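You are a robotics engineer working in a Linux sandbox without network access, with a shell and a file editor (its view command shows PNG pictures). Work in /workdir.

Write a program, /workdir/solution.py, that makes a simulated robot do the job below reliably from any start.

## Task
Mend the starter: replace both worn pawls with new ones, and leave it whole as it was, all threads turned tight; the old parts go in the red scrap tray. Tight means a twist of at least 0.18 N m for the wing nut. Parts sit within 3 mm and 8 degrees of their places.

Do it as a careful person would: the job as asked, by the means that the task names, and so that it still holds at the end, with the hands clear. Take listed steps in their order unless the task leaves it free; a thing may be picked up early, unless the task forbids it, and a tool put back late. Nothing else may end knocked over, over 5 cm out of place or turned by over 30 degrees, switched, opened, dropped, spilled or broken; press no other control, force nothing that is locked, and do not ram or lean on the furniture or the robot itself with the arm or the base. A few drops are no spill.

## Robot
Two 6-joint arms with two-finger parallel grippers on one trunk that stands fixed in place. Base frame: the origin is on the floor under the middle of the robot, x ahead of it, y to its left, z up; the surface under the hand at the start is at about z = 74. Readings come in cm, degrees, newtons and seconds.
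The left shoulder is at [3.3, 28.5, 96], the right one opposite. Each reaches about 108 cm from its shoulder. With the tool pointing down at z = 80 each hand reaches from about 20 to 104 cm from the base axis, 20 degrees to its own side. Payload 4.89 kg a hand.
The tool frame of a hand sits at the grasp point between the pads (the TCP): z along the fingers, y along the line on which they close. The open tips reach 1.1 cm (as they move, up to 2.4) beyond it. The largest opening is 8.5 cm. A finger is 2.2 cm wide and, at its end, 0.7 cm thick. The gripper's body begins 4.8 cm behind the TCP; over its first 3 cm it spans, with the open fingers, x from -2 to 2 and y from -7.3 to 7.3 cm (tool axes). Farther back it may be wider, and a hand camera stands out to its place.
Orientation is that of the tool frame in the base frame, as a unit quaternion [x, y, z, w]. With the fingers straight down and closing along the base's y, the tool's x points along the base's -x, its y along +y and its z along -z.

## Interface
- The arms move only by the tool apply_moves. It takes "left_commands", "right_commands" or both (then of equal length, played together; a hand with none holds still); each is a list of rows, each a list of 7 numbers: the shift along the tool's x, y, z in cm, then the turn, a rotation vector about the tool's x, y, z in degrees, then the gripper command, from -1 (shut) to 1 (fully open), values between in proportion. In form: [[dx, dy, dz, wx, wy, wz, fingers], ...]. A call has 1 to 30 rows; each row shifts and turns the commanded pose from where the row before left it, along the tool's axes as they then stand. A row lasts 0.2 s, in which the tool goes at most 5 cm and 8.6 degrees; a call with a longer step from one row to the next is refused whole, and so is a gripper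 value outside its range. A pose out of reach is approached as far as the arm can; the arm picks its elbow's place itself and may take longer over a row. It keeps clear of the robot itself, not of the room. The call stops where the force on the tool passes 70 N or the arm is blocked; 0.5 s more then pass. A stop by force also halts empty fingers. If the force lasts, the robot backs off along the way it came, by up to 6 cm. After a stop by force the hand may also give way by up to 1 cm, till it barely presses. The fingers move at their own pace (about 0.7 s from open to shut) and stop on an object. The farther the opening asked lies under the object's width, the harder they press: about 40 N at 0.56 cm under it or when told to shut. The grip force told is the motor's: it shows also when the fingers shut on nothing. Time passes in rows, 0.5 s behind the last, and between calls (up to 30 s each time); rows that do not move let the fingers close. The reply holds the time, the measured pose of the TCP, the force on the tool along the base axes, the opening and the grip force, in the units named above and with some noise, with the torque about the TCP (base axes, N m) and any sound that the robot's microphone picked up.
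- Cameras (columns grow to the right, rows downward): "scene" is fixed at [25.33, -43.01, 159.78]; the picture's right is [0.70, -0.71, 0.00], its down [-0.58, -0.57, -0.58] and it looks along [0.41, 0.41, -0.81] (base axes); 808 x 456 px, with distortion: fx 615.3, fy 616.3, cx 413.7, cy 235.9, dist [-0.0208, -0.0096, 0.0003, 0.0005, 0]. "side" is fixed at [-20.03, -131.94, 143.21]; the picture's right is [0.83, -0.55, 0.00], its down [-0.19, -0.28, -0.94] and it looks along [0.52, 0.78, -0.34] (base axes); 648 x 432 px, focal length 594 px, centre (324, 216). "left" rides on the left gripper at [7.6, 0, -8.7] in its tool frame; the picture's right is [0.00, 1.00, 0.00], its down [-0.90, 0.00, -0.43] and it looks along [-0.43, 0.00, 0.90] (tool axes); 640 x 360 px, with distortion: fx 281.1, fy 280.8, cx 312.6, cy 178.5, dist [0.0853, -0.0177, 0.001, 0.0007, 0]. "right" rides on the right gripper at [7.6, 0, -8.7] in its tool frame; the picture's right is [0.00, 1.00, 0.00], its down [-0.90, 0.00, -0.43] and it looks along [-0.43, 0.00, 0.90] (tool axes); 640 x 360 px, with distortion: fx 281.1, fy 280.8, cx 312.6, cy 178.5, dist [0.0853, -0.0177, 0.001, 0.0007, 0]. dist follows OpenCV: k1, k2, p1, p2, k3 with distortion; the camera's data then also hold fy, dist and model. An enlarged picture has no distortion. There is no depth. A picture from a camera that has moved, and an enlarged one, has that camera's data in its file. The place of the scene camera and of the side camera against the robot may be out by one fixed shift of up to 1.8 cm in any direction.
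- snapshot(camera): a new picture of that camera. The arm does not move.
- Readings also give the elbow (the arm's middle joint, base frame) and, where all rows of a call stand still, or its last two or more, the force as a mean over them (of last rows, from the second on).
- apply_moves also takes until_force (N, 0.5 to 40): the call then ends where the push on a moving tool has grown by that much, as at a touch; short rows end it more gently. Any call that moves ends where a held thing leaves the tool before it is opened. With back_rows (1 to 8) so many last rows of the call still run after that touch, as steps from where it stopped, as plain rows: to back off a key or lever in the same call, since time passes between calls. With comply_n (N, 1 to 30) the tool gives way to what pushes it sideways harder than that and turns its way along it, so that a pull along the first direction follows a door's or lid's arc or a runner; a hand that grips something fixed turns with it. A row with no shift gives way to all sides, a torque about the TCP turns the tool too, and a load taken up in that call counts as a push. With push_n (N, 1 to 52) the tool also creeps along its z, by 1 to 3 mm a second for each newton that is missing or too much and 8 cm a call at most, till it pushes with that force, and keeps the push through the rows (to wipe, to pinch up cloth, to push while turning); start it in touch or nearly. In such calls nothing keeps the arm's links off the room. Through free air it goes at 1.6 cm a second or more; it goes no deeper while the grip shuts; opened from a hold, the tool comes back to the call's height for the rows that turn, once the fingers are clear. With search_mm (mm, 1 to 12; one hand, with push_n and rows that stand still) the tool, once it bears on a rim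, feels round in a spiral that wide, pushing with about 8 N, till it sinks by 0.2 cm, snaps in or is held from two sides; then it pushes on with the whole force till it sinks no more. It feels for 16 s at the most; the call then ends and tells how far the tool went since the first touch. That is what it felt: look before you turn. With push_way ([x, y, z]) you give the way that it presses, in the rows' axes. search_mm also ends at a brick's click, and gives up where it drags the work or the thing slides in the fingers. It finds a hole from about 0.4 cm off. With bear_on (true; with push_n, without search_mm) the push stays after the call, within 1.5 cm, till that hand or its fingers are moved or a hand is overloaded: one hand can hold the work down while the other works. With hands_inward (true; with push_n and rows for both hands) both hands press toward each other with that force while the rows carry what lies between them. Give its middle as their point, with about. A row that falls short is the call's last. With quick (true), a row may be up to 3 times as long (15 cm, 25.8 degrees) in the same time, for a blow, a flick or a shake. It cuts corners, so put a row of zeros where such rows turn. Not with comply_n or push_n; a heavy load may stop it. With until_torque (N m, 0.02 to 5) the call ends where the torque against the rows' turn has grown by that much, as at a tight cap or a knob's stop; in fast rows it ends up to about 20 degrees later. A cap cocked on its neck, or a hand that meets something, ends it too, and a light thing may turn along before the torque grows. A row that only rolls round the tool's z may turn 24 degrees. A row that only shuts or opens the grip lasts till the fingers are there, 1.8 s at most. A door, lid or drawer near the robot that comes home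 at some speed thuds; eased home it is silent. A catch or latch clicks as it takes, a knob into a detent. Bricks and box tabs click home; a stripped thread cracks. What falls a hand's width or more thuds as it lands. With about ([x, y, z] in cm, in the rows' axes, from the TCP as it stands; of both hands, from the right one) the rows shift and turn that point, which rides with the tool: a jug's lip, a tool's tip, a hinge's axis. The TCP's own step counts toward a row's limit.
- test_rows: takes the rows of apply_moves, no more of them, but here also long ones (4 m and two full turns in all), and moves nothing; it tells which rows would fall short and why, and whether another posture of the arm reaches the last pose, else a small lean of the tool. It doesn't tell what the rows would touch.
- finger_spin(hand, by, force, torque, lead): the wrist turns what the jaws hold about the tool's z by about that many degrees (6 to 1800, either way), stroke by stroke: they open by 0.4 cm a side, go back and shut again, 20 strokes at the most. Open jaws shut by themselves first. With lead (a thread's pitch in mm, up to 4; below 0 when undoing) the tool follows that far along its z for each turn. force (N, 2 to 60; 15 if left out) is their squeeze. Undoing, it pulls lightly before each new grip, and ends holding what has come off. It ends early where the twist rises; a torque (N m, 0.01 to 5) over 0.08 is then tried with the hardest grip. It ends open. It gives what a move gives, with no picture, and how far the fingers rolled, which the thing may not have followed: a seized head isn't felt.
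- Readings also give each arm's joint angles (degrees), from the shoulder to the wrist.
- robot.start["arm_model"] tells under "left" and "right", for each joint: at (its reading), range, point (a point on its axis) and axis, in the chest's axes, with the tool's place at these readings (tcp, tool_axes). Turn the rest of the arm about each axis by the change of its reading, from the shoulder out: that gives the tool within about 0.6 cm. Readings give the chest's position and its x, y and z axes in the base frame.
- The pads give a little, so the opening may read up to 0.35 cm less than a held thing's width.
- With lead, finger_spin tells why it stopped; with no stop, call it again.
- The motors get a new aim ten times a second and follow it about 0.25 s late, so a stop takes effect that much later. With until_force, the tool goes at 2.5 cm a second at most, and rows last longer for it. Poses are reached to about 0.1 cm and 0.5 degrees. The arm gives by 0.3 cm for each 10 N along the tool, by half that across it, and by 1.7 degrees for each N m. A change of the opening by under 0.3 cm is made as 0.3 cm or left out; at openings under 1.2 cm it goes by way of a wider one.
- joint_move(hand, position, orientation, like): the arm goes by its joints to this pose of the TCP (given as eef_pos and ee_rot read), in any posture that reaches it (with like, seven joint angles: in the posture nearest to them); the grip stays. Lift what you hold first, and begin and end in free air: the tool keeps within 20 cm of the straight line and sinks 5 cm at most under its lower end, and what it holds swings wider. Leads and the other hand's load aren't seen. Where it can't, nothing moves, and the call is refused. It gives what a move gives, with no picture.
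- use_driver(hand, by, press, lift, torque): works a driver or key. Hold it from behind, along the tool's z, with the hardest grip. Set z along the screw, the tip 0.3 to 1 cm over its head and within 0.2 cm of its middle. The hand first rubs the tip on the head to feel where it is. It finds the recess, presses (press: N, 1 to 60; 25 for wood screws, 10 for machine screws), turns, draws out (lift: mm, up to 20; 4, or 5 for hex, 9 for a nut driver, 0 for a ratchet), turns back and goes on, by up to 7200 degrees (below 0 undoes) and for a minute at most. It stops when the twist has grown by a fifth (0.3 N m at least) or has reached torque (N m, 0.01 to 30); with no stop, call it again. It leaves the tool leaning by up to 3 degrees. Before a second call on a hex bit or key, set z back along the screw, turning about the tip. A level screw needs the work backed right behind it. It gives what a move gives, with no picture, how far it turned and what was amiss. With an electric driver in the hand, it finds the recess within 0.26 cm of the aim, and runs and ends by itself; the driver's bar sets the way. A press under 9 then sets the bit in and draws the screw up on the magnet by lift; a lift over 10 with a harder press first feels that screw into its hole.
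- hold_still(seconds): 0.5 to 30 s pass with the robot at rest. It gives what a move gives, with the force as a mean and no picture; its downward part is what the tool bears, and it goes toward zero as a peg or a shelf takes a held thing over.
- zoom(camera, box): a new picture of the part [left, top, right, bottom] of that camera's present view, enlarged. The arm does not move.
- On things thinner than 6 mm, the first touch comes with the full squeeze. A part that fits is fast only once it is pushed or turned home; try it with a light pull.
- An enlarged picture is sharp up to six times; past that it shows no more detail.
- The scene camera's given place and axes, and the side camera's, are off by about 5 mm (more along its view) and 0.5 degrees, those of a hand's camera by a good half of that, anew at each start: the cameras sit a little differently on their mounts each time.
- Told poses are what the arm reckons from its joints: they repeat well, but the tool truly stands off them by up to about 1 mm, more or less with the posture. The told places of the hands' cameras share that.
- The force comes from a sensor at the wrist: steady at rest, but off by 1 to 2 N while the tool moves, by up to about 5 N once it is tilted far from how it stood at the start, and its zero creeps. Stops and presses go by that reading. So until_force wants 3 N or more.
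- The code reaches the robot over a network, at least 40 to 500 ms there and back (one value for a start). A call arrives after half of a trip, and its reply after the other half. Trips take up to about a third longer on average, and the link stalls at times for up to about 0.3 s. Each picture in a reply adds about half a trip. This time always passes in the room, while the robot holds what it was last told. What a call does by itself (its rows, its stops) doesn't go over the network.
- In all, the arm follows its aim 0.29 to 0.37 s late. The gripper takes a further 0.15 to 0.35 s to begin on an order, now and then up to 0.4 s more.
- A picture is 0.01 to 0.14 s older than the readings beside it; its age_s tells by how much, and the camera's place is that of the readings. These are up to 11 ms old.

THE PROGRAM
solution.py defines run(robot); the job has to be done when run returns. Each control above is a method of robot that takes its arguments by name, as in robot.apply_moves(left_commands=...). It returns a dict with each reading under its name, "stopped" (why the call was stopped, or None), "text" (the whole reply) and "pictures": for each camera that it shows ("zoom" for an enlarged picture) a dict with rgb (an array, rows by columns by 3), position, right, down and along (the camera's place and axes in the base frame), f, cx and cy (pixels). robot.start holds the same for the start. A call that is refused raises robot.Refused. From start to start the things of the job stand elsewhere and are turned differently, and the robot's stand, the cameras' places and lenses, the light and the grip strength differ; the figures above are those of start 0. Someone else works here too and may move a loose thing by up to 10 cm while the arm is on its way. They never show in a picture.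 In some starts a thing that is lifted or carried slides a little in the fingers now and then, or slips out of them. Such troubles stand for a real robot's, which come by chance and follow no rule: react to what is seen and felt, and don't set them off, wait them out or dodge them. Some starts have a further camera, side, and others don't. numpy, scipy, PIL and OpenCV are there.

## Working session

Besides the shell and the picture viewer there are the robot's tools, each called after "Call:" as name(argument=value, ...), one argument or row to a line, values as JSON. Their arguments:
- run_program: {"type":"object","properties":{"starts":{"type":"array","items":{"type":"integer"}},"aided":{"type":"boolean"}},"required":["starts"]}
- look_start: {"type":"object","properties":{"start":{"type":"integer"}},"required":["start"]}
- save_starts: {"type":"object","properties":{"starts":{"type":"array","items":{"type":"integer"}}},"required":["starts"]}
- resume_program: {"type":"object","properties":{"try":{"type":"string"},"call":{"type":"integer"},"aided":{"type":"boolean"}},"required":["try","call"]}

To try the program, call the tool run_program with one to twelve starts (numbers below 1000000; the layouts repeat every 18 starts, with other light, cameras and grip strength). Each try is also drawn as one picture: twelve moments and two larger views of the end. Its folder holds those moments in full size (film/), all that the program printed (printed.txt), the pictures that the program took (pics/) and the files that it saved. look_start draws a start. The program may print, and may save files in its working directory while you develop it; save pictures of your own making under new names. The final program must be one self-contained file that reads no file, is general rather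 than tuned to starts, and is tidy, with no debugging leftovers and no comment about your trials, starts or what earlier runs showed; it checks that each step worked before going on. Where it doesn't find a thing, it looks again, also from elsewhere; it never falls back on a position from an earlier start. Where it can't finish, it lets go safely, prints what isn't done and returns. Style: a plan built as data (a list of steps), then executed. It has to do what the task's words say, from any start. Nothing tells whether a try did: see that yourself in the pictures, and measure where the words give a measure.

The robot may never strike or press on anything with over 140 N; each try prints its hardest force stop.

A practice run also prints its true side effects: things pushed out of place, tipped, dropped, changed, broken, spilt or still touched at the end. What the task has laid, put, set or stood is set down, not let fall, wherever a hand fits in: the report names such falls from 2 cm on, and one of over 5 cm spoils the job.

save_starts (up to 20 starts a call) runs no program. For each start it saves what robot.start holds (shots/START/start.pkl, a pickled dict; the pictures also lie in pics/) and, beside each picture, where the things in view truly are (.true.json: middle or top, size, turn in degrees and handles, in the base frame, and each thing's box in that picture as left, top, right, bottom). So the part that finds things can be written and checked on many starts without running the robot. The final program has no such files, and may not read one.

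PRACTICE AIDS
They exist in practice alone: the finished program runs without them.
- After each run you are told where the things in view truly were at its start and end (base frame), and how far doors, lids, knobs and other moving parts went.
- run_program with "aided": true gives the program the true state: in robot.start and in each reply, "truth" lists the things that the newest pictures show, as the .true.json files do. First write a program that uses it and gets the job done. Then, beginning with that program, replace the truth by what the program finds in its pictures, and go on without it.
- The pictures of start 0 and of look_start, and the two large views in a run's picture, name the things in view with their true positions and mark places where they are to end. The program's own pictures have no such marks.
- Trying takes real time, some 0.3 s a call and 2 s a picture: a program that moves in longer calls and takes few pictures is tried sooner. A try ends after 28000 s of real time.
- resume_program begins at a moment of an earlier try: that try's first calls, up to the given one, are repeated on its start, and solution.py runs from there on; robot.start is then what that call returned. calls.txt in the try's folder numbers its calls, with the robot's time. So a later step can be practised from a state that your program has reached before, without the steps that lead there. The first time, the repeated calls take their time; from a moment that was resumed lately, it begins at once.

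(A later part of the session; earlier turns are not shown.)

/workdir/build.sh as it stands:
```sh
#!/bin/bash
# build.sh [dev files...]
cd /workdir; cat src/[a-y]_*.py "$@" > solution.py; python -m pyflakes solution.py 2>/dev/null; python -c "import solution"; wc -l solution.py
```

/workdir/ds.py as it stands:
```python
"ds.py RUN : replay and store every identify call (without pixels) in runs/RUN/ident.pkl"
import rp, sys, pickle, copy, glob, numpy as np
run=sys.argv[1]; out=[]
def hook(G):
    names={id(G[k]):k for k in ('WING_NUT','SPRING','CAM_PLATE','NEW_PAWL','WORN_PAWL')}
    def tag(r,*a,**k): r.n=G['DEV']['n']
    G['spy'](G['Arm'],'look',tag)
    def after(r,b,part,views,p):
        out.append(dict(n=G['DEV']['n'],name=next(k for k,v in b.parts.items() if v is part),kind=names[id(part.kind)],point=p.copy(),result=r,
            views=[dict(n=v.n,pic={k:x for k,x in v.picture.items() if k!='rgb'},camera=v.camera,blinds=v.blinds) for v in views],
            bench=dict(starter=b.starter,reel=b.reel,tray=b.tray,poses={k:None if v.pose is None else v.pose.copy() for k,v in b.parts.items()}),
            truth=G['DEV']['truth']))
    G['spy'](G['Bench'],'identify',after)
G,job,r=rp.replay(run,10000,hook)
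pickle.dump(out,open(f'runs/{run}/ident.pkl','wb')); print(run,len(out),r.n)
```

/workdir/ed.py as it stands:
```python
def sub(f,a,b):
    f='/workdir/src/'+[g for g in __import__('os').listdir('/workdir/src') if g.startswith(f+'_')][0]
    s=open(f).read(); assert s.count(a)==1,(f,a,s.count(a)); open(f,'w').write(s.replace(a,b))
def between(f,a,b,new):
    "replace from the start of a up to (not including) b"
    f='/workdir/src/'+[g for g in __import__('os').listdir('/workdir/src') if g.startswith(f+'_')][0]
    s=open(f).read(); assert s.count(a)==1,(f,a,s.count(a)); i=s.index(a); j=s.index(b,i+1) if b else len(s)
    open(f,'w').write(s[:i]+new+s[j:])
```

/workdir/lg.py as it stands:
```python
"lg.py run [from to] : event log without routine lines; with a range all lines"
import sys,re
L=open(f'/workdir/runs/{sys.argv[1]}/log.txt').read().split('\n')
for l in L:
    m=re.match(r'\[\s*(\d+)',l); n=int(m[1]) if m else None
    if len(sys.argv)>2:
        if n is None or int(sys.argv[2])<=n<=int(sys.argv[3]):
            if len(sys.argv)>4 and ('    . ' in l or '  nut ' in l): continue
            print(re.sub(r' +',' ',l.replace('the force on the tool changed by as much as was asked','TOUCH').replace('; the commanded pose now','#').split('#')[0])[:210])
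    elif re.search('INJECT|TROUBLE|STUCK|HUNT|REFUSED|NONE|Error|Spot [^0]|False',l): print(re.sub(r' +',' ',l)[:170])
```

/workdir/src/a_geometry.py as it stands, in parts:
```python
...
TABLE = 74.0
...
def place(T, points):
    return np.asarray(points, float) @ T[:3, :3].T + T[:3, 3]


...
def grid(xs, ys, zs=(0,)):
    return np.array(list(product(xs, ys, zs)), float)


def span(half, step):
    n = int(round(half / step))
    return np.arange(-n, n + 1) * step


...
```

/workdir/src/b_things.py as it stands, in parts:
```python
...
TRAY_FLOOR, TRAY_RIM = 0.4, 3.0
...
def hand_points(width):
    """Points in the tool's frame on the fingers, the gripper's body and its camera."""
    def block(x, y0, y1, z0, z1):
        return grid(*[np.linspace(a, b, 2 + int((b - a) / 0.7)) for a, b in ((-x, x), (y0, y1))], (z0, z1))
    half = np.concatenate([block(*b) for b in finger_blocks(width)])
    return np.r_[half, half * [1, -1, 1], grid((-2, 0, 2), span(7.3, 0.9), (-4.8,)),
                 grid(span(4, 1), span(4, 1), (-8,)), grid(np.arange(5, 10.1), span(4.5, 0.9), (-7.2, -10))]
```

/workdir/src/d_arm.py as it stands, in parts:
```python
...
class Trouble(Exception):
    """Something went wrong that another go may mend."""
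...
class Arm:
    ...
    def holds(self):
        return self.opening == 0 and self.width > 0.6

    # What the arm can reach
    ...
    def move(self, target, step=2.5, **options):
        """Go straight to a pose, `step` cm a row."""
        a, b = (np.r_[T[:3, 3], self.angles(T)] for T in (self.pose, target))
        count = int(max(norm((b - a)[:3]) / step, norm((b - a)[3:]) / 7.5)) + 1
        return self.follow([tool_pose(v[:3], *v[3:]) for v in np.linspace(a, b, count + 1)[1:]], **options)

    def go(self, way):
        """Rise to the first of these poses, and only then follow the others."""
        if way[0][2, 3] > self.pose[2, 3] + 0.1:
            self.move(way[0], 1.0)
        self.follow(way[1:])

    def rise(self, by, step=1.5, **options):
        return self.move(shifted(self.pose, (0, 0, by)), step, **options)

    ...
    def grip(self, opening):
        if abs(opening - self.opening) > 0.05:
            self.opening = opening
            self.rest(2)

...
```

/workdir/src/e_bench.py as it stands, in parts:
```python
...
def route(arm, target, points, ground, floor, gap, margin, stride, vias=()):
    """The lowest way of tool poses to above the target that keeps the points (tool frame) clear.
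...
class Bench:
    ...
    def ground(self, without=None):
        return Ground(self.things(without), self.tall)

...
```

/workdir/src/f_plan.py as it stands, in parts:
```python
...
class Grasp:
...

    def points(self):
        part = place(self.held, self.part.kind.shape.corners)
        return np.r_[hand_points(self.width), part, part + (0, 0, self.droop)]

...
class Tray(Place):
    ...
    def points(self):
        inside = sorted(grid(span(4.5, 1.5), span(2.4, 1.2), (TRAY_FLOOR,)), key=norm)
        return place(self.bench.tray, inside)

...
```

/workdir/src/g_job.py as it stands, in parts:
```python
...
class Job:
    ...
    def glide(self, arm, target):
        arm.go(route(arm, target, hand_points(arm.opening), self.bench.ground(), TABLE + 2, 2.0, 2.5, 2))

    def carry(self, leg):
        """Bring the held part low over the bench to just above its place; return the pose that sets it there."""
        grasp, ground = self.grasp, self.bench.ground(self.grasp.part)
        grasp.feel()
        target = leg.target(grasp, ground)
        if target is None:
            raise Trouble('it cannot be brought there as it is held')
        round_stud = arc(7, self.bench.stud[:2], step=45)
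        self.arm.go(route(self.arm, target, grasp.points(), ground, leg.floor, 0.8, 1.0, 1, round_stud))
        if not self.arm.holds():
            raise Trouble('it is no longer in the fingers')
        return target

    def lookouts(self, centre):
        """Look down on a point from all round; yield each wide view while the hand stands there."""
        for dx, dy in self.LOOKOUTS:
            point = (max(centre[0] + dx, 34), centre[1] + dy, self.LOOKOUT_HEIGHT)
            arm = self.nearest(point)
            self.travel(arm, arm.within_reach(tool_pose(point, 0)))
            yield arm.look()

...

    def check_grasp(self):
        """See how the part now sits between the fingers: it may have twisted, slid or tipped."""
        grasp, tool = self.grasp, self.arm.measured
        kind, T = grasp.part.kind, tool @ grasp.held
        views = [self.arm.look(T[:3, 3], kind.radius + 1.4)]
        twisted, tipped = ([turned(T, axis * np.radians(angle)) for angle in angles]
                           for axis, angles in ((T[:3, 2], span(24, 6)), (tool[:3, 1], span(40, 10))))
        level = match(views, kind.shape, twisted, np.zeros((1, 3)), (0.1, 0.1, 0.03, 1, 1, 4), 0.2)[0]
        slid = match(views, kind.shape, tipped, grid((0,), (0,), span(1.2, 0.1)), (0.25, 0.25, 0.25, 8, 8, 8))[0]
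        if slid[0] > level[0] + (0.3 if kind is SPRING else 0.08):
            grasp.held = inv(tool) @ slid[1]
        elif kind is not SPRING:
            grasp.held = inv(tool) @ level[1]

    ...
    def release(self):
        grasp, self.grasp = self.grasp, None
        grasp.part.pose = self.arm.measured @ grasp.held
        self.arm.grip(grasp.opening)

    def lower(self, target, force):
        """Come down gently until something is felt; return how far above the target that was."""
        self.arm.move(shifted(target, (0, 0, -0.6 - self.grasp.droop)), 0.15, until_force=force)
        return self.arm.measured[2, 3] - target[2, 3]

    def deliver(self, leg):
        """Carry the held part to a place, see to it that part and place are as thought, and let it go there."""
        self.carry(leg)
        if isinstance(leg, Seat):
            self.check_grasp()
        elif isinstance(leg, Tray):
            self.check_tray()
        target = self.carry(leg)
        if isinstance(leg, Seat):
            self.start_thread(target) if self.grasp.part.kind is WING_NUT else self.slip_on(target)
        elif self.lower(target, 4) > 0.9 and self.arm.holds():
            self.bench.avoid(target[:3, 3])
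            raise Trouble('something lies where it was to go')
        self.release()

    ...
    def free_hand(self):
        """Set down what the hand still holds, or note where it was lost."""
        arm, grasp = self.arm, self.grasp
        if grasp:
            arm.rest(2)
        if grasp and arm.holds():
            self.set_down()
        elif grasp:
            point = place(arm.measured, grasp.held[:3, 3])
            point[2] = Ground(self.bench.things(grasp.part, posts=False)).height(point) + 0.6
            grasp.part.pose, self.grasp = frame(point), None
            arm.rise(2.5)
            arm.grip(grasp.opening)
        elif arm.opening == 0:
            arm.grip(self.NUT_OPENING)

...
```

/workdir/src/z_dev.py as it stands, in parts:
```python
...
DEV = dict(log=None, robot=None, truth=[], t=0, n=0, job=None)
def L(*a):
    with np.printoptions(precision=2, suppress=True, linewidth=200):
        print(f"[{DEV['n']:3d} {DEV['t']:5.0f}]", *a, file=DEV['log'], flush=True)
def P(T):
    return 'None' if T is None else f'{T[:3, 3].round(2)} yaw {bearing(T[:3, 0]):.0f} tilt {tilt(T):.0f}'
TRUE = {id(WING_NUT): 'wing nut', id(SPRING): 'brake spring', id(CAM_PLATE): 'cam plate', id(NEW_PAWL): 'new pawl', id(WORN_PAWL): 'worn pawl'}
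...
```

```bash
cd /workdir && python lg.py 017_start41 145 162 | cut -c1-250; echo; python lg.py 017_start36 288 312 | cut -c1-230; echo; python lg.py 017_start38 196 208 | cut -c1-200; echo;  python lg.py 017_start39 150 163 | cut -c1-200
```

```text
[146 293] . l 11 [80.57, 10.0, 87.59] q7 40.1 w 2.61 F [0.1, 1.0, -0.5] Mz 0.01 
[147 293] identify cam plate 2 at [80.5 10. 80. ] 0.76 [80.52 9.98 79.95] yaw 0 tilt 0 | true [80.5, 10.0, 80.0] yaw -90.0 tilt 0 err [ 0.02 -0.02 -0.05]
[147 293] CHOOSE left Spot 0 w 2.2 3.3 tool [80.52 9.98 82.18] [-14.84 -0. ] held [ 0. -0. 2.23] True
[148 299] . l 6 [80.57, 10.0, 87.6] q7 -1.0 w 2.61 F [0.4, 0.9, -0.4] Mz 0.01 
[149 301] . l 2 [80.57, 10.0, 87.6] q7 -1.0 w 3.28 F [0.4, 1.0, -0.1] Mz 0.02 
[150 304] . l 11 {'until_force': 8} [80.58, 10.03, 82.21] q7 -1.0 w 3.28 F [0.1, 0.7, -0.5] Mz 0.02 
[151 306] . l 2 [80.58, 10.03, 82.21] q7 -1.0 w 2.15 F [0.3, 0.9, 0.0] Mz 0.02 
[152 308] . l 3 {'until_force': 15} [80.59, 10.03, 82.53] q7 -1.0 w 2.15 F [0.1, 0.4, -1.3] Mz 0.0 
[153 309] . l 5 [80.53, 9.97, 84.9] q7 -1.0 w 0.74 F [-0.2, 0.7, -1.2] Mz -0.01 ['stopped in row 5 (left hand): the held thing left the tool; the commanded pose is now the measured one']
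[153 309] TROUBLE it slipped out of the fingers
[154 310] . l 2 [80.53, 9.97, 84.9] q7 -1.0 w 0.74 F [-1.1, 0.6, -0.8] Mz -0.07 
[155 312] . l 7 [80.5, 9.99, 85.13] q7 -1.0 w 0.74 F [5.0, 1.2, -4.7] Mz 0.0 ['stops so far: 1, the hardest at 82 N', 'stopped in row 6 (left hand): the force on the tool passed its limit at 82 N (the readings 
[155 312] TROUBLE stopped in row 6 (left hand): the force on the tool passed its limit at 82 N (the readings are from after the stop); the commanded pose is now the measured one
[156 314] . l 2 [80.5, 9.99, 85.13] q7 -0.9 w 0.74 F [2.9, 1.7, -4.1] Mz 0.05 ['stops so far: 1, the hardest at 82 N']
[157 316] . l 8 [80.43, 10.02, 85.4] q7 -0.9 w 0.74 F [-0.9, 0.7, -1.2] Mz 0.03 ['stops so far: 2, the hardest at 82 N', 'stopped in row 6 (left hand): the force on the tool passed its limit at 79 N (the readin
[157 316] TROUBLE stopped in row 6 (left hand): the force on the tool passed its limit at 79 N (the readings are from after the stop); the commanded pose is now the measured one
[158 317] . l 2 [80.42, 10.02, 85.4] q7 -0.9 w 0.74 F [2.7, 1.4, -1.5] Mz -0.01 ['stops so far: 2, the hardest at 82 N']
[159 319] . l 9 [80.55, 9.91, 90.17] q7 -0.9 w 0.0 F [0.0, 0.3, -0.4] Mz 0.01 ['stops so far: 2, the hardest at 82 N', 'stopped in row 6 (left hand): the held thing left the tool; the commanded pose is now the 
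[159 319] TROUBLE it slipped out of the fingers
[160 320] . l 2 [80.51, 9.91, 90.07] q7 -0.9 w 0.0 F [-0.8, 0.4, -0.5] Mz 0.01 ['stops so far: 2, the hardest at 82 N']
[161 321] . l 2 [80.51, 9.93, 92.55] q7 -0.9 w 0.0 F [0.2, 0.8, -0.5] Mz 0.0 ['stops so far: 2, the hardest at 82 N']
[162 323] . l 2 [80.51, 9.93, 92.54] q7 -0.9 w 3.28 F [0.1, 0.9, -0.9] Mz 0.0 ['stops so far: 2, the hardest at 82 N']


[288 579] . r 5 [49.38, -12.05, 80.25] q7 -6.4 w 3.33 F [0.4, -0.5, 0.5] Mz 0.01 
[289 580] . r 2 [49.38, -12.05, 80.25] q7 -6.4 w 2.6 F [0.2, -0.5, 0.5] Mz 0.01 
[290 583] . r 8 {'until_force': 8} [49.4, -12.05, 76.76] q7 -6.4 w 2.6 F [0.3, -0.3, 0.8] Mz 0.01 
[291 584] . r 2 [49.4, -12.05, 76.77] q7 -6.4 w 1.51 F [0.2, -0.4, 0.8] Mz 0.02 
[292 586] . r 3 {'until_force': 15} [49.37, -12.03, 77.15] q7 -6.4 w 1.51 F [0.3, -0.1, -0.2] Mz 0.01 
[293 587] . r 1 [49.39, -12.03, 78.11] q7 -6.4 w 1.51 F [0.5, -0.2, -0.4] Mz -0.01 
[294 590] . r 15 [65.42, -4.89, 86.71] q7 -30.0 w 1.51 F [0.4, -0.5, 0.0] Mz 0.01 
[294 590] held was [ 0. -0. 1.91] yaw -150 tilt 180
[295 590] ingrasp 0.83
[295 590] ingrasp 0.85
[295 590] held [ 0. -0. 1.91] yaw -150 tilt 180 lean 0 | true [65.5, -4.9, 84.8] yaw -31.0 tilt 0 err [-0.04 -0.07 -0. ]
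[296 592] . r 1 [65.41, -4.87, 86.78] q7 -30.1 w 1.51 F [0.2, -0.4, 0.2] Mz -0.01 
[297 597] . r 28 {'until_force': 8} [65.48, -4.85, 84.68] q7 -30.2 w 0.76 F [-0.1, -0.1, 3.6] Mz 0.03 ["stopped in row 19 (right hand): TOUCH
[297 597] lowered 1.37
[298 602] . r 5 {'push_n': 8, 'search_mm': 4} [65.45, -4.87, 84.68] q7 -29.9 w 0.76 F [1.0, -0.4, 1.5] Mz -0.02 ['the right tool went since the first touch: [-0.03, -0.01, 0.0]', 'stopped in row 5 (right hand):
[299 603] . r 14 {'until_force': 8} [65.46, -4.88, 84.68] q7 -30.0 w 0.76 F [0.5, 0.1, 1.3] Mz 0.04 ["stopped in row 4 (right hand): TOUCH
[299 603] lowered 1.37
[299 603] TROUBLE it does not go onto its seat
[300 604] . r 2 [65.46, -4.88, 84.68] q7 -30.1 w 0.76 F [0.6, 0.2, 0.6] Mz 0.02 
[301 606] . r 4 [65.5, -4.97, 88.45] q7 -30.1 w 0.0 F [0.6, 0.0, -0.4] Mz -0.01 ['stopped in row 4 (right hand): the held thing left the tool; the commanded pose is now the measured one']
[301 606] TROUBLE it slipped out of the fingers
[302 608] . r 2 [65.45, -4.94, 88.49] q7 -30.1 w 0.0 F [0.4, -0.4, 0.6] Mz -0.01 
[303 609] . r 2 [65.48, -4.94, 90.98] q7 -30.1 w 0.0 F [0.6, -0.5, 0.1] Mz -0.01 
[304 610] . r 2 [65.49, -4.94, 90.97] q7 -30.1 w 2.6 F [0.5, 0.0, 0.0] Mz -0.01 
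[305 612] . r 2 [65.4, -4.95, 87.67] q7 -40.0 w 2.6 F [0.6, -0.4, 0.7] Mz 0.0 
[307 615] . r 11 [65.42, -4.96, 87.75] q7 40.1 w 2.6 F [0.3, -0.1, 0.4] Mz -0.01 
[308 615] identify brake spring 2 at [65.5 -5. 81.2] 0.71 [65.58 -4.98 81.41] yaw -3 tilt 0 | true [65.6, -5.0, 81.4] yaw -39.0 tilt 0 err [-0.02 0.02 0.01]
[308 615] ===== screw the wing nut on tight
[309 622] . r 7 [49.42, -4.48, 81.51] q7 40.0 w 2.6 F [0.8, -0.3, 0.6] Mz -0.01 
[311 625] . r 11 [49.44, -4.46, 81.51] q7 -40.3 w 2.6 F [0.7, -0.1, 0.2] Mz -0.02 
[312 625] identify wing nut 2 at [49.5 -4.5 75. ] 0.92 [49.47 -4.52 74.99] yaw 57 tilt 0 | true [49.5, -4.5, 75.0] yaw 57.0 tilt 0 err [-0.03 -0.02 -0.01]
[312 625] CHOOSE right Seat w 1.5 2.6 tool [49.47 -4.52 76.66] [57.25 -0. ] held [-0. -0. 1.66] True


[196 371] . l 14 {'until_force': 8} [74.52, -2.29, 80.84] q7 -76.9 w 4.49 F [0.6, -0.7, 0.1] Mz 0.03 
[197 373] . l 2 [74.54, -2.3, 80.87] q7 -77.3 w 3.4 F [0.6, -0.8, -0.2] Mz 0.02 
[198 374] . l 3 {'until_force': 15} [74.53, -2.3, 81.2] q7 -77.3 w 3.4 F [0.5, -0.7, -0.5] Mz 0.0 
[199 376] . l 6 [74.52, -2.3, 86.33] q7 -77.3 w 3.4 F [0.2, -0.2, -0.9] Mz -0.02 
[200 381] . l 20 [79.84, 19.99, 80.46] q7 44.9 w 3.4 F [0.5, -1.5, 0.5] Mz 0.0 
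[201 381] tray [81.29 22.77 74. ] yaw 64 tilt 0
[201 381] TROUBLE it cannot be brought there as it is held
[202 382] . l 2 [79.84, 19.97, 80.46] q7 45.3 w 3.4 F [1.0, -1.5, 0.3] Mz 0.01 
[203 385] . l 11 [70.34, 11.99, 78.05] q7 30.0 w 3.4 F [0.8, -0.4, -0.2] Mz -0.01 
[204 386] . l 1 [70.35, 12.0, 78.06] q7 30.0 w 3.4 F [0.9, -0.4, -0.2] Mz -0.02 
[205 390] . l 14 {'until_force': 4} [70.3, 11.89, 76.63] q7 30.1 w 3.4 F [0.2, -0.9, 0.5] Mz 0.0 ["stopped in row 13 (left hand): TOUCH
[205 390] lowered -0.05
[206 391] . l 2 [70.3, 11.89, 76.62] q7 30.1 w 4.49 F [0.4, -0.9, -0.1] Mz 0.01 
[207 393] . l 5 [70.34, 11.89, 81.33] q7 30.1 w 4.49 F [0.9, -0.1, -1.1] Mz -0.01 
[208 394] . l 2 [70.51, 11.97, 81.31] q7 40.1 w 4.49 F [0.7, -1.2, -0.6] Mz 0.0 


[150 341] identify cam plate 2 at [75.5 10. 80. ] 0.77 [75.53 9.99 79.95] yaw -2 tilt 0 | true [75.5, 10.0, 80.0] yaw -90.0 tilt 0 err [ 0.03 -0.01 -0.05]
[150 341] CHOOSE left Spot 0 w 2.2 3.3 tool [75.53 9.99 82.18] [-16.95 -0. ] held [ 0. -0. 2.23] True
[151 348] . l 6 [75.54, 9.98, 87.54] q7 -2.3 w 2.59 F [-0.4, 0.0, -0.2] Mz 0.0 
[152 349] . l 2 [75.54, 9.99, 87.54] q7 -2.2 w 3.33 F [-0.6, -0.2, -0.1] Mz 0.0 
[153 352] . l 11 {'until_force': 8} [75.5, 9.98, 82.21] q7 -2.2 w 3.33 F [-0.2, -0.1, 0.5] Mz 0.01 
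[154 355] . l 2 [75.5, 9.97, 82.22] q7 -2.2 w 2.21 F [-0.2, -0.5, 0.6] Mz 0.01 
[155 356] . l 3 {'until_force': 15} [75.54, 10.03, 82.57] q7 -2.3 w 2.21 F [0.0, -0.1, -1.5] Mz 0.0 
[156 358] . l 5 [75.52, 10.01, 86.98] q7 -2.3 w 0.0 F [-0.1, 0.1, 0.1] Mz 0.0 ['stopped in row 5 (left hand): the held thing left the tool; the commanded pose is now the measured one']
[156 358] TROUBLE it slipped out of the fingers
[157 360] . l 2 [75.52, 10.01, 86.98] q7 -2.3 w 0.0 F [0.0, 0.2, 0.0] Mz -0.01 
[158 361] . l 2 [75.51, 10.02, 89.51] q7 -2.3 w 0.0 F [-0.4, -0.6, 0.2] Mz -0.01 
[159 364] . l 2 [75.51, 10.01, 89.49] q7 -2.3 w 3.28 F [-0.2, -0.6, 0.0] Mz -0.01 
[160 366] . l 6 [75.54, 10.02, 87.53] q7 -40.0 w 3.28 F [0.2, -0.2, 0.2] Mz 0.0 
[162 370] . l 11 [75.56, 9.99, 87.56] q7 40.1 w 3.28 F [0.1, -0.6, -0.1] Mz 0.0 
[163 370] identify cam plate 2 at [75.5 10. 79.9] 0.78 [75.58 10.03 79.95] yaw 0 tilt 0 | true [75.5, 10.0, 80.0] yaw -91.0 tilt 0 err [ 0.08 0.03 -0.05]
[163 370] CHOOSE left Spot 0 w 2.2 3.3 tool [75.58 10.03 82.18] [-14.98 -0. ] held [-0. 0. 2.23] True
```

```bash
cd /workdir && export OMP_NUM_THREADS=1 && python - <<'E'
from ed import *
sub('d','''        return self.opening == 0 and self.width > 0.6
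''','''        """Whether a part is in the fingers; the stud and the pins are thinner than any part."""
        return self.opening == 0 and self.width > 0.95
''')
between('d',"    def go(self, way):","    def rise(",'''    def lift(self, pose, **options):
        """Go to a pose straight above the present one, unless it is hardly higher."""
        return pose[2, 3] > self.pose[2, 3] + 0.1 and self.move(pose, 1.0, **options)

''')
sub('g','''        arm.go(route(arm, target, hand_points(arm.opening), self.bench.ground(), TABLE + 2, 2.0, 2.5, 2))
''','''        way = route(arm, target, hand_points(arm.opening), self.bench.ground(), TABLE + 2, 2.0, 2.5, 2)
        arm.lift(way[0])
        arm.follow(way[1:])
''')
between('g',"        self.arm.go(route(self.arm","    def lookouts(",'''        way = route(self.arm, target, grasp.points(), ground, leg.floor, 0.8, 1.0, 1, round_stud)
        self.check_hold()
        if self.arm.lift(way[0], until_force=15):
            self.release()
            raise Trouble('it is caught and cannot be lifted')
        self.check_hold()
        self.arm.follow(way[1:])
        self.check_hold()
        return target

''')
sub('g','''    def check_grasp(self):''','''    def check_hold(self):
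        if not self.arm.holds():
            raise Trouble('it is no longer in the fingers')

    def check_grasp(self):''')
sub('g','''until_force=force)
        return self.arm''','''until_force=force)
        self.check_hold()
        return self.arm''')
sub('g',"elif self.lower(target, 4) > 0.9 and self.arm.holds():","elif self.lower(target, 4) > 0.9:")
sub('g','''            arm.rise(2.5)
            arm.grip(grasp.opening)''','''            if arm.width < 0.3:
                arm.rise(2.5)
            arm.grip(grasp.opening)''')
sub('f',"inside = sorted(grid(span(4.5, 1.5), span(2.4, 1.2), (TRAY_FLOOR,)), key=norm)\n        return place(self.bench.tray, inside)",
 '''inside = grid(span(4.5, 1.5), span(2.4, 1.2), (TRAY_FLOOR,))
        return place(self.bench.tray, sorted(inside, key=lambda point: norm(abs(point[:2]) - (3, 0))))''')
sub('f','''    def points(self):
        inside''','''    def points(self):
        """Points of its floor, those first that leave half of it free for another part."""
        inside''')
E
cat > src/z_inject.py <<'E'

# ---- dev: injected drops (also while lifting and lowering)
import zlib, sys
INJ = dict(rng=None, n=0, p=0.12, most=3)
_follow = Arm.follow
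def follow(arm, way, **options):
    job = DEV['job']
    if INJ['rng'] is None:
        INJ['rng'] = np.random.default_rng(zlib.crc32(DEV['robot'].start['pictures']['left']['rgb'].tobytes()) + SALT)
    rng = INJ['rng']
    callers = [sys._getframe(k).f_code.co_name for k in (1, 2, 3)]
    kind = 'carry' if callers[0] == 'carry' else 'lift' if callers[2] == 'carry' else 'lower' if callers[1] == 'lower' else None
    if kind and job.grasp and job.grasp.arm is arm and len(way) > 2 and INJ['n'] < INJ['most'] and rng.random() < INJ['p'] * (0.5 if kind == 'lower' else 1):
        INJ['n'] += 1
        k = rng.integers(1, len(way) + 1) if kind != 'lower' else rng.integers(1, max(2, len(way) - 6))
        if _follow(arm, way[:k], **options): return True
        L('INJECT', kind, TRUE[id(job.grasp.part.kind)], P(arm.measured @ job.grasp.held), 'from stud', (place(arm.measured, job.grasp.held[:3, 3]) - job.bench.stud).round(1))
        arm.grip(job.grasp.width + 0.8); arm.grip(0)
        raise Trouble('it slipped out of the fingers')
    return _follow(arm, way, **options)
Arm.follow = follow
SALT = 1
E
./build.sh src/z_dev.py src/z_inject.py
```

```text
1675 solution.py
```

Call:
run_program(
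  starts=[41,43,44,45,46,47,48,49,50,51,52,53],
  aided=true,
)

```text
start 41: the program ran to its end; ended at 936 s after 464 calls; force stops 0; side effects: none; picture: runs/018_start41/film.png
truly, at the start (base frame, cm): new pawl middle [70.1, -3.0, 74.5], turned 146.0 degrees; new pawl middle [71.9, -8.8, 74.5], turned -32.0 degrees; cam plate middle [80.5, 10.0, 80.0], turned -90.0 degrees; brake spring middle [80.5, 10.0, 81.4], turned -90.0 degrees; wing nut middle [80.5, 10.0, 83.2], turned -90.0 degrees; worn pawl middle [81.5, 7.5, 78.8], turned -90.0 degrees; worn pawl middle [79.5, 12.5, 78.8], turned 90.0 degrees; red scrap tray top [70.6, 37.9, 74.4], turned -116.0 degrees; scrap tray middle [70.6, 37.9, 75.5], turned -116.0 degrees
truly, at the end (base frame, cm): new pawl middle [81.6, 7.5, 78.8], turned -93.0 degrees; new pawl middle [79.5, 12.5, 78.8], turned 90.0 degrees; cam plate middle [80.5, 10.0, 80.0], turned -28.0 degrees; brake spring middle [80.5, 9.9, 81.4], turned -173.0 degrees; wing nut middle [80.5, 10.0, 83.2], turned 106.0 degrees; worn pawl middle [69.9, 35.4, 74.9], turned 54.0 degrees; worn pawl middle [71.9, 40.5, 74.9], turned -115.0 degrees; red scrap tray top [70.6, 37.9, 74.4], turned -116.0 degrees; scrap tray middle [70.6, 37.9, 75.5], turned -116.0 degrees
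take off the spring: it slipped out of the fingers
take off the spring: it slipped out of the fingers
take off the spring: it slipped out of the fingers
scrap the first worn pawl: it slipped out of the fingers
fit the first new pawl: the fingers met something
put on the spring: it slipped out of the fingers
Done: new pawls fitted, worn pawls in the tray, wing nut tight.
calls 464 time 935.7 cpu 72

start 43: the program ran to its end; ended at 897 s after 410 calls; force stops 0; side effects: none; picture: runs/018_start43/film.png
truly, at the start (base frame, cm): new pawl middle [70.5, -22.2, 74.5], turned 171.0 degrees; new pawl middle [75.2, -45.2, 74.5], turned -164.0 degrees; cam plate middle [85.5, -10.0, 80.0], turned -90.0 degrees; brake spring middle [85.5, -10.0, 81.4], turned -90.0 degrees; wing nut middle [85.5, -10.0, 83.2], turned -90.0 degrees; worn pawl middle [86.5, -12.5, 78.8], turned -90.0 degrees; worn pawl middle [84.5, -7.5, 78.8], turned 90.0 degrees; red scrap tray top [99.2, 16.6, 74.4], turned -82.0 degrees
truly, at the end (base frame, cm): new pawl middle [70.5, -22.2, 74.5], turned 171.0 degrees; new pawl middle [75.2, -45.2, 74.5], turned -164.0 degrees; cam plate middle [85.5, -27.0, 74.7], turned -72.0 degrees; brake spring middle [69.0, -6.0, 74.8], turned -57.0 degrees; wing nut middle [70.5, -13.6, 75.0], turned 43.0 degrees; worn pawl middle [99.1, 18.2, 74.9], turned -177.0 degrees; worn pawl middle [102.2, 15.3, 74.9], turned 180.0 degrees; red scrap tray top [99.2, 16.6, 74.4], turned -82.0 degrees
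scrap the second worn pawl: a part is nowhere to be seen
Not done: scrap the second worn pawl; fit the first new pawl; fit the second new pawl; see that the first still sits; put on the cam plate; put on the spring; screw the wing nut on tight
calls 410 time 897.0 cpu 291

start 44: the program ran to its end; ended at 993 s after 518 calls; force stops 0; side effects: none; picture: runs/018_start44/film.png
truly, at the start (base frame, cm): new pawl middle [73.4, -27.4, 74.5], turned -16.0 degrees; new pawl middle [62.8, -7.6, 74.5], turned -144.0 degrees; cam plate middle [80.5, -10.0, 80.0], turned -90.0 degrees; brake spring middle [80.5, -10.0, 81.4], turned -90.0 degrees; wing nut middle [80.5, -10.0, 83.2], turned -90.0 degrees; worn pawl middle [81.5, -12.5, 78.8], turned -90.0 degrees; red scrap tray top [80.9, 23.3, 74.4], turned -114.0 degrees
truly, at the end (base frame, cm): new pawl middle [81.5, -12.5, 78.8], turned -90.0 degrees; new pawl middle [79.5, -7.6, 78.8], turned 90.0 degrees; cam plate middle [80.5, -10.0, 80.0], turned -33.0 degrees; brake spring middle [80.5, -10.1, 81.4], turned -23.0 degrees; wing nut middle [80.5, -10.0, 83.2], turned 133.0 degrees; worn pawl middle [79.7, 20.5, 74.9], turned -137.0 degrees; worn pawl middle [82.1, 26.1, 74.9], turned -127.0 degrees; red scrap tray top [80.9, 23.3, 74.4], turned -114.0 degrees
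fit the second new pawl: the fingers did not get hold of it
put on the spring: it slipped out of the fingers
put on the spring: the fingers met something
put on the spring: the fingers met something
put on the spring: the fingers met something
put on the spring: the fingers met something
put on the spring: the fingers met something
put on the spring: the fingers met something
put on the spring: the fingers met something
put on the spring: the fingers met something
put on the spring: the fingers met something
put on the spring: the fingers met something
put on the spring: the fingers met something
Done: new pawls fitted, worn pawls in the tray, wing nut tight.
calls 518 time 993.1 cpu 93

start 45: the program ran to its end; ended at 933 s after 486 calls; force stops 0; side effects: none; picture: runs/018_start45/film.png
truly, at the start (base frame, cm): new pawl middle [59.4, -20.0, 74.5], turned 121.0 degrees; new pawl middle [43.5, -17.2, 74.5], turned 85.0 degrees; cam plate middle [65.5, -5.0, 80.0], turned -90.0 degrees; brake spring middle [65.5, -5.0, 81.4], turned -90.0 degrees; wing nut middle [65.5, -5.0, 83.2], turned -90.0 degrees; worn pawl middle [66.5, -7.5, 78.8], turned -90.0 degrees; worn pawl middle [64.5, -2.5, 78.8], turned 90.0 degrees; red scrap tray top [79.3, 14.7, 74.4], turned -76.0 degrees; scrap tray middle [79.3, 14.7, 75.5], turned -76.0 degrees; leaflet middle [91.5, -18.4, 87.3], turned -99.0 degrees
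truly, at the end (base frame, cm): new pawl middle [66.5, -7.5, 78.8], turned -90.0 degrees; new pawl middle [64.5, -2.5, 78.8], turned 91.0 degrees; cam plate middle [65.5, -5.0, 80.0], turned -44.0 degrees; brake spring middle [65.5, -5.0, 81.4], turned -33.0 degrees; wing nut middle [65.5, -5.0, 83.2], turned -37.0 degrees; worn pawl middle [80.0, 11.8, 74.9], turned -48.0 degrees; worn pawl middle [78.6, 17.5, 74.9], turned 136.0 degrees; red scrap tray top [79.3, 14.7, 74.4], turned -76.0 degrees
put on the cam plate: it slipped out of the fingers
put on the cam plate: it slipped out of the fingers
put on the cam plate: it slipped out of the fingers
Done: new pawls fitted, worn pawls in the tray, wing nut tight.
calls 486 time 932.8 cpu 73

start 46: the program ran to its end; ended at 897 s after 448 calls; force stops 0; side effects: none; picture: runs/018_start46/film.png
truly, at the start (base frame, cm): new pawl middle [79.9, -1.8, 74.5], turned 100.0 degrees; new pawl middle [65.7, -8.8, 74.5], turned -21.0 degrees; cam plate middle [75.5, 10.0, 80.0], turned -90.0 degrees; brake spring middle [75.5, 10.0, 81.4], turned -90.0 degrees; wing nut middle [75.5, 10.0, 83.2], turned -90.0 degrees; worn pawl middle [76.5, 7.5, 78.8], turned -90.0 degrees; worn pawl middle [74.5, 12.5, 78.8], turned 90.0 degrees; red scrap tray top [73.8, 31.5, 74.4], turned -118.0 degrees; scrap tray middle [73.8, 31.5, 75.5], turned -118.0 degrees
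truly, at the end (base frame, cm): new pawl middle [74.5, 12.5, 78.8], turned 90.0 degrees; new pawl middle [76.5, 7.5, 78.8], turned -89.0 degrees; cam plate middle [75.5, 10.0, 80.0], turned -28.0 degrees; brake spring middle [75.5, 9.9, 81.4], turned 44.0 degrees; wing nut middle [75.5, 10.0, 83.2], turned 108.0 degrees; worn pawl middle [72.4, 28.9, 75.0], turned -47.0 degrees; worn pawl middle [75.3, 34.1, 74.9], turned -120.0 degrees; red scrap tray top [73.8, 31.5, 74.4], turned -118.0 degrees; scrap tray middle [73.8, 31.5, 75.5], turned -118.0 degrees
take off the cam plate: it slipped out of the fingers
scrap the first worn pawl: it slipped out of the fingers
put on the spring: it slipped out of the fingers
Done: new pawls fitted, worn pawls in the tray, wing nut tight.
calls 448 time 897.4 cpu 86

start 47: the program ran to its end; ended at 998 s after 512 calls; force stops 0; side effects: none; picture: runs/018_start47/film.png
truly, at the start (base frame, cm): new pawl middle [89.0, -19.2, 74.5], turned 147.0 degrees; new pawl middle [74.7, -12.8, 74.5], turned -14.0 degrees; cam plate middle [85.5, -5.0, 80.0], turned -90.0 degrees; brake spring middle [85.5, -5.0, 81.4], turned -90.0 degrees; wing nut middle [85.5, -5.0, 83.2], turned -90.0 degrees; worn pawl middle [86.5, -7.5, 78.8], turned -90.0 degrees; worn pawl middle [84.5, -2.5, 78.8], turned 90.0 degrees; red scrap tray top [87.7, 15.6, 74.4], turned -108.0 degrees
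truly, at the end (base frame, cm): new pawl middle [86.6, -7.5, 78.8], turned -90.0 degrees; new pawl middle [84.4, -2.5, 78.8], turned 89.0 degrees; cam plate middle [85.5, -5.0, 80.0], turned -45.0 degrees; brake spring middle [85.5, -5.0, 81.4], turned 6.0 degrees; wing nut middle [85.5, -5.0, 83.2], turned 135.0 degrees; worn pawl middle [87.5, 14.2, 74.9], turned -148.0 degrees; worn pawl middle [89.4, 11.5, 74.9], turned -30.0 degrees; red scrap tray top [87.7, 15.6, 74.4], turned -108.0 degrees
scrap the second worn pawl: it slipped out of the fingers
fit the second new pawl: it slipped out of the fingers
fit the second new pawl: it slipped out of the fingers
put on the spring: the fingers did not get hold of it
put on the spring: it slipped out of the fingers
Done: new pawls fitted, worn pawls in the tray, wing nut tight.
calls 512 time 997.8 cpu 91

start 48: the program ran to its end; ended at 897 s after 474 calls; force stops 0; side effects: none; picture: runs/018_start48/film.png
truly, at the start (base frame, cm): new pawl middle [57.2, -15.8, 74.5], turned 53.0 degrees; new pawl middle [59.0, -32.8, 74.5], turned -112.0 degrees; cam plate middle [65.5, 0.0, 80.0], turned -90.0 degrees; brake spring middle [65.5, 0.0, 81.4], turned -90.0 degrees; wing nut middle [65.5, 0.0, 83.2], turned -90.0 degrees; worn pawl middle [66.5, -2.5, 78.8], turned -90.0 degrees; worn pawl middle [64.5, 2.5, 78.8], turned 90.0 degrees; red scrap tray top [59.2, 25.5, 74.4], turned -63.0 degrees; scrap tray middle [59.2, 25.5, 75.5], turned -63.0 degrees; leaflet middle [89.5, -1.3, 87.3], turned -93.0 degrees
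truly, at the end (base frame, cm): new pawl middle [66.5, -2.4, 78.8], turned -89.0 degrees; new pawl middle [64.5, 2.5, 78.8], turned 90.0 degrees; cam plate middle [65.5, 0.0, 80.0], turned -36.0 degrees; brake spring middle [65.5, 0.0, 81.4], turned -31.0 degrees; wing nut middle [65.5, 0.0, 83.2], turned 147.0 degrees; worn pawl middle [60.5, 22.8, 74.9], turned -41.0 degrees; worn pawl middle [57.7, 29.4, 74.9], turned 140.0 degrees; red scrap tray top [59.2, 25.5, 74.4], turned -63.0 degrees; scrap tray middle [59.2, 25.5, 75.5], turned -63.0 degrees
scrap the second worn pawl: it slipped out of the fingers
fit the second new pawl: it slipped out of the fingers
screw the wing nut on tight: it slipped out of the fingers
Done: new pawls fitted, worn pawls in the tray, wing nut tight.
calls 474 time 896.7 cpu 85

start 49: the program ran to its end; ended at 940 s after 448 calls; force stops 0; side effects: none; picture: runs/018_start49/film.png
truly, at the start (base frame, cm): new pawl middle [64.5, -4.7, 74.5], turned 140.0 degrees; new pawl middle [52.6, -3.8, 74.5], turned 19.0 degrees; cam plate middle [65.5, 10.0, 80.0], turned -90.0 degrees; brake spring middle [65.5, 10.0, 81.4], turned -90.0 degrees; wing nut middle [65.5, 10.0, 83.2], turned -90.0 degrees; worn pawl middle [66.5, 7.5, 78.8], turned -90.0 degrees; worn pawl middle [64.5, 12.5, 78.8], turned 90.0 degrees; red scrap tray top [59.8, 38.1, 74.4], turned -78.0 degrees; scrap tray middle [59.8, 38.1, 75.5], turned -78.0 degrees; leaflet middle [92.2, 5.5, 87.3], turned -82.0 degrees
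truly, at the end (base frame, cm): new pawl middle [64.5, -4.7, 74.5], turned 140.0 degrees; new pawl middle [52.6, -3.8, 74.5], turned 19.0 degrees; cam plate middle [65.5, 10.0, 80.0], turned -90.0 degrees; brake spring middle [65.5, 10.0, 81.4], turned -90.0 degrees; wing nut middle [49.7, 10.6, 75.0], turned 8.0 degrees; worn pawl middle [66.5, 7.5, 78.8], turned -90.0 degrees; worn pawl middle [64.5, 12.5, 78.8], turned 90.0 degrees; red scrap tray top [59.8, 38.1, 74.4], turned -78.0 degrees; scrap tray middle [59.8, 38.1, 75.5], turned -78.0 degrees
take off the spring: a part is nowhere to be seen
Not done: take off the spring; take off the cam plate; find the worn pawls; scrap the first worn pawl; scrap the second worn pawl; fit the first new pawl; fit the second new pawl; see that the first still sits; put on the cam plate; put on the spring; screw the wing nut on tight
calls 448 time 940.4 cpu 450

start 50: the program ran to its end; ended at 931 s after 481 calls; force stops 0; side effects: none; picture: runs/018_start50/film.png
truly, at the start (base frame, cm): new pawl middle [53.9, 4.8, 74.5], turned -113.0 degrees; new pawl middle [60.3, -4.6, 74.5], turned 95.0 degrees; cam plate middle [65.5, 10.0, 80.0], turned -90.0 degrees; brake spring middle [65.5, 10.0, 81.4], turned -90.0 degrees; wing nut middle [65.5, 10.0, 83.2], turned -90.0 degrees; worn pawl middle [66.5, 7.5, 78.8], turned -90.0 degrees; worn pawl middle [64.5, 12.5, 78.8], turned 90.0 degrees; red scrap tray top [62.2, 41.8, 74.4], turned -97.0 degrees; scrap tray middle [62.2, 41.8, 75.5], turned -97.0 degrees
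truly, at the end (base frame, cm): new pawl middle [66.5, 7.5, 78.8], turned -90.0 degrees; new pawl middle [64.5, 12.4, 78.8], turned 90.0 degrees; cam plate middle [65.5, 10.0, 80.0], turned -32.0 degrees; brake spring middle [65.5, 10.0, 81.4], turned -37.0 degrees; wing nut middle [65.5, 10.0, 83.2], turned 102.0 degrees; worn pawl middle [61.9, 38.8, 74.9], turned 65.0 degrees; worn pawl middle [62.6, 44.8, 74.9], turned -108.0 degrees; red scrap tray top [62.2, 41.8, 74.4], turned -97.0 degrees; scrap tray middle [62.2, 41.8, 75.5], turned -97.0 degrees
take off the wing nut: it slipped out of the fingers
take off the cam plate: it slipped out of the fingers
scrap the first worn pawl: it slipped out of the fingers
Done: new pawls fitted, worn pawls in the tray, wing nut tight.
calls 481 time 931.5 cpu 79

start 51: the program ran to its end; ended at 1087 s after 517 calls; force stops 0; side effects: none; picture: runs/018_start51/film.png
truly, at the start (base frame, cm): new pawl middle [76.1, 1.2, 74.5], turned -8.0 degrees; new pawl middle [55.7, -14.2, 74.5], turned -121.0 degrees; cam plate middle [65.5, 10.0, 80.0], turned -90.0 degrees; brake spring middle [65.5, 10.0, 81.4], turned -90.0 degrees; wing nut middle [65.5, 10.0, 83.2], turned -90.0 degrees; worn pawl middle [66.5, 7.5, 78.8], turned -90.0 degrees; worn pawl middle [64.5, 12.5, 78.8], turned 90.0 degrees; red scrap tray top [70.7, 36.7, 74.4], turned -74.0 degrees; scrap tray middle [70.7, 36.7, 75.5], turned -74.0 degrees
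truly, at the end (base frame, cm): new pawl middle [66.5, 7.5, 78.8], turned -90.0 degrees; new pawl middle [64.5, 12.5, 78.8], turned 89.0 degrees; cam plate middle [65.5, 10.0, 80.0], turned -32.0 degrees; brake spring middle [65.5, 10.0, 81.4], turned -34.0 degrees; wing nut middle [65.5, 10.0, 83.2], turned 107.0 degrees; worn pawl middle [71.5, 33.8, 74.9], turned -51.0 degrees; worn pawl middle [69.8, 39.5, 74.9], turned 155.0 degrees; red scrap tray top [70.7, 36.7, 74.4], turned -74.0 degrees; scrap tray middle [70.7, 36.7, 75.5], turned -74.0 degrees
take off the wing nut: it is no longer in the fingers
take off the cam plate: it slipped out of the fingers
scrap the first worn pawl: it slipped out of the fingers
screw the wing nut on tight: it slipped out of the fingers
screw the wing nut on tight: it slipped out of the fingers
Done: new pawls fitted, worn pawls in the tray, wing nut tight.
calls 517 time 1086.8 cpu 114

start 52: the program ran to its end; ended at 909 s after 433 calls; force stops 0; side effects: none; picture: runs/018_start52/film.png
truly, at the start (base frame, cm): new pawl middle [61.8, -2.2, 74.5], turned -29.0 degrees; new pawl middle [62.2, -15.3, 74.5], turned 88.0 degrees; cam plate middle [75.5, 5.0, 80.0], turned -90.0 degrees; brake spring middle [75.5, 5.0, 81.4], turned -90.0 degrees; wing nut middle [75.5, 5.0, 83.2], turned -90.0 degrees; worn pawl middle [76.5, 2.5, 78.8], turned -90.0 degrees; worn pawl middle [74.5, 7.5, 78.8], turned 90.0 degrees; red scrap tray top [75.8, 25.2, 74.4], turned -111.0 degrees; scrap tray middle [75.8, 25.2, 75.5], turned -111.0 degrees
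truly, at the end (base frame, cm): new pawl middle [76.5, 2.5, 78.8], turned -90.0 degrees; new pawl middle [74.4, 7.5, 78.8], turned 90.0 degrees; cam plate middle [75.5, 5.0, 80.0], turned -33.0 degrees; brake spring middle [75.5, 5.0, 81.4], turned -22.0 degrees; wing nut middle [75.5, 5.0, 83.2], turned 103.0 degrees; worn pawl middle [74.8, 22.4, 74.9], turned 50.0 degrees; worn pawl middle [76.9, 27.9, 74.9], turned -125.0 degrees; red scrap tray top [75.8, 25.2, 74.4], turned -111.0 degrees
take off the spring: it slipped out of the fingers
Done: new pawls fitted, worn pawls in the tray, wing nut tight.
calls 433 time 909.2 cpu 67

start 53: the program ran to its end; ended at 897 s after 459 calls; force stops 0; side effects: none; picture: runs/018_start53/film.png
truly, at the start (base frame, cm): new pawl middle [65.9, -13.3, 74.5], turned -130.0 degrees; new pawl middle [82.5, -18.3, 74.5], turned -158.0 degrees; cam plate middle [75.5, 5.0, 80.0], turned -90.0 degrees; brake spring middle [75.5, 5.0, 81.4], turned -90.0 degrees; wing nut middle [75.5, 5.0, 83.2], turned -90.0 degrees; worn pawl middle [76.5, 2.5, 78.8], turned -90.0 degrees; worn pawl middle [74.5, 7.5, 78.8], turned 90.0 degrees; red scrap tray top [73.5, 33.3, 74.4], turned -110.0 degrees; scrap tray middle [73.5, 33.3, 75.5], turned -110.0 degrees
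truly, at the end (base frame, cm): new pawl middle [76.5, 2.5, 78.8], turned -90.0 degrees; new pawl middle [74.5, 7.5, 78.8], turned 91.0 degrees; cam plate middle [75.5, 5.0, 80.0], turned -33.0 degrees; brake spring middle [75.5, 5.0, 81.4], turned -35.0 degrees; wing nut middle [75.5, 5.0, 83.2], turned -76.0 degrees; worn pawl middle [72.4, 30.5, 74.9], turned 56.0 degrees; worn pawl middle [74.5, 36.1, 74.9], turned -119.0 degrees; red scrap tray top [73.5, 33.3, 74.4], turned -110.0 degrees; scrap tray middle [73.5, 33.3, 75.5], turned -110.0 degrees
fit the first new pawl: it slipped out of the fingers
fit the first new pawl: it slipped out of the fingers
Done: new pawls fitted, worn pawls in the tray, wing nut tight.
calls 459 time 897.2 cpu 76
```

```bash
cd /workdir && export OMP_NUM_THREADS=1; grep "identify worn" runs/018_start43/log.txt | sed 's/  */ /g' | cut -c1-190 | head -8; echo; grep "identify brake" runs/018_start49/log.txt | sed 's/  */ /g' | cut -c1-190 | head -4;  echo; python lg.py 018_start44 | head -8; python lg.py 018_start41; (timeout 500 python ds.py 018_start43 & timeout 500 python ds.py 018_start49; wait)
```

```text
[170 324] identify worn pawl 2 at [ 86.5 -12.5 78.8] 0.89 [ 86.45 -12.5 78.75] yaw -0 tilt 0 | true [86.5, -12.5, 78.8] yaw 0.0 tilt 0 err [-0.05 0. -0.05]
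[186 368] identify worn pawl 2 at [70.6 1.5 74.6] 0.99 [70.67 1.52 74.53] yaw -26 tilt 0 | true [70.7, 1.5, 74.5] yaw -25.0 tilt 0 err [-0.03 0.02 0.03]
[202 405] identify worn pawl 2 at [99. 18.2 75.1] 0.75 [99.09 18.25 74.95] yaw -86 tilt 0 | true [99.1, 18.2, 74.9] yaw -87.0 tilt 0 err [-0.01 0.05 0.05]
[207 424] identify worn pawl 2 at [84.4 -7.5 78.8] 0.88 [84.41 -7.48 78.76] yaw -180 tilt 0 | true [84.5, -7.5, 78.8] yaw 180.0 tilt 0 err [-0.09 0.02 -0.04]
[223 467] identify worn pawl 2 at [78. 7.4 74.6] 0.97 [78. 7.44 74.54] yaw 156 tilt 0 | true [78.0, 7.4, 74.5] yaw 156.0 tilt 0 err [-0. 0.04 0.04]
[238 504] identify worn pawl 2 at [101.8 15.4 75.2] 0.45 [102.24 15.36 74.95] yaw -94 tilt 180 | true [102.2, 15.3, 74.9] yaw 270.0 tilt 0 err [0.04 0.06 0.05]
[241 511] identify worn pawl 1 at [80.4 2. 74.6] 0.47 [78.08 0.53 75.65] yaw 3 tilt 180 | true [99.1, 18.2, 74.9] yaw -87.0 tilt 0 err [-21.02 -17.67 0.75]
[242 511] identify worn pawl 1 at [96.8 15.4 75. ] 0.3 [93.89 12.86 77.55] yaw -84 tilt 0 | true [99.1, 18.2, 74.9] yaw -87.0 tilt 0 err [-5.21 -5.34 2.65]

[138 282] identify brake spring 2 at [65.5 10. 81.4] 0 None | true [65.5, 10.0, 81.4] yaw -90.0 tilt 0 err [-0.01 0.02 0. ]
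[142 290] identify brake spring 1 at [ 86. -10.5 74.6] 0 None | true [65.5, 10.0, 81.4] yaw -90.0 tilt 0 err [ 20.52 -20.55 -6.8 ]
[143 290] identify brake spring 1 at [82.9 24.3 74.6] 0 None | true [65.5, 10.0, 81.4] yaw -90.0 tilt 0 err [17.37 14.29 -6.8 ]
[144 290] identify brake spring 1 at [83.5 -2.8 74.6] 0 None | true [65.5, 10.0, 81.4] yaw -90.0 tilt 0 err [ 18.02 -12.76 -6.8 ]

[240 468] TROUBLE the fingers did not get hold of it
[245 475] HUNT new pawl [62.78 -7.55 74.54]
[305 591] INJECT carry brake spring [ 80.86 -22.43 77.07] yaw 24 tilt 0 from stud [ 0.4 -12.4 3.1]
[307 594] TROUBLE it slipped out of the fingers
[317 609] TROUBLE the fingers met something
[325 623] TROUBLE the fingers met something
[333 636] TROUBLE the fingers met something
[341 650] TROUBLE the fingers met something
[134 267] TROUBLE it slipped out of the fingers
[152 298] TROUBLE it slipped out of the fingers
[166 321] INJECT carry brake spring [82.39 23.88 76.43] yaw 15 tilt 0 from stud [ 1.9 13.9 2.4]
[168 325] TROUBLE it slipped out of the fingers
[212 413] INJECT lower worn pawl [69.29 35.15 77.07] yaw 151 tilt 0 from stud [-11.2 25.1 3.1]
[214 417] TROUBLE it slipped out of the fingers
[246 490] TROUBLE the fingers met something
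[330 666] INJECT lower brake spring [80.48 9.97 83.04] yaw 16 tilt 0 from stud [-0. -0. 9.]
[332 669] TROUBLE it slipped out of the fingers
scrap the second worn pawl: a part is nowhere to be seen
Not done: scrap the second worn pawl; fit the first new pawl; fit the second new pawl; see that the first still sits; put on the cam plate; put on the spring; screw the wing nut on tight
calls 410 time 897.0 cpu 271
018_start43 127 410
take off the spring: a part is nowhere to be seen
Not done: take off the spring; take off the cam plate; find the worn pawls; scrap the first worn pawl; scrap the second worn pawl; fit the first new pawl; fit the second new pawl; see that the first still sits; put on the cam plate; put on the spring; screw the wing nut on tight
calls 448 time 940.4 cpu 426
018_start49 255 448
```

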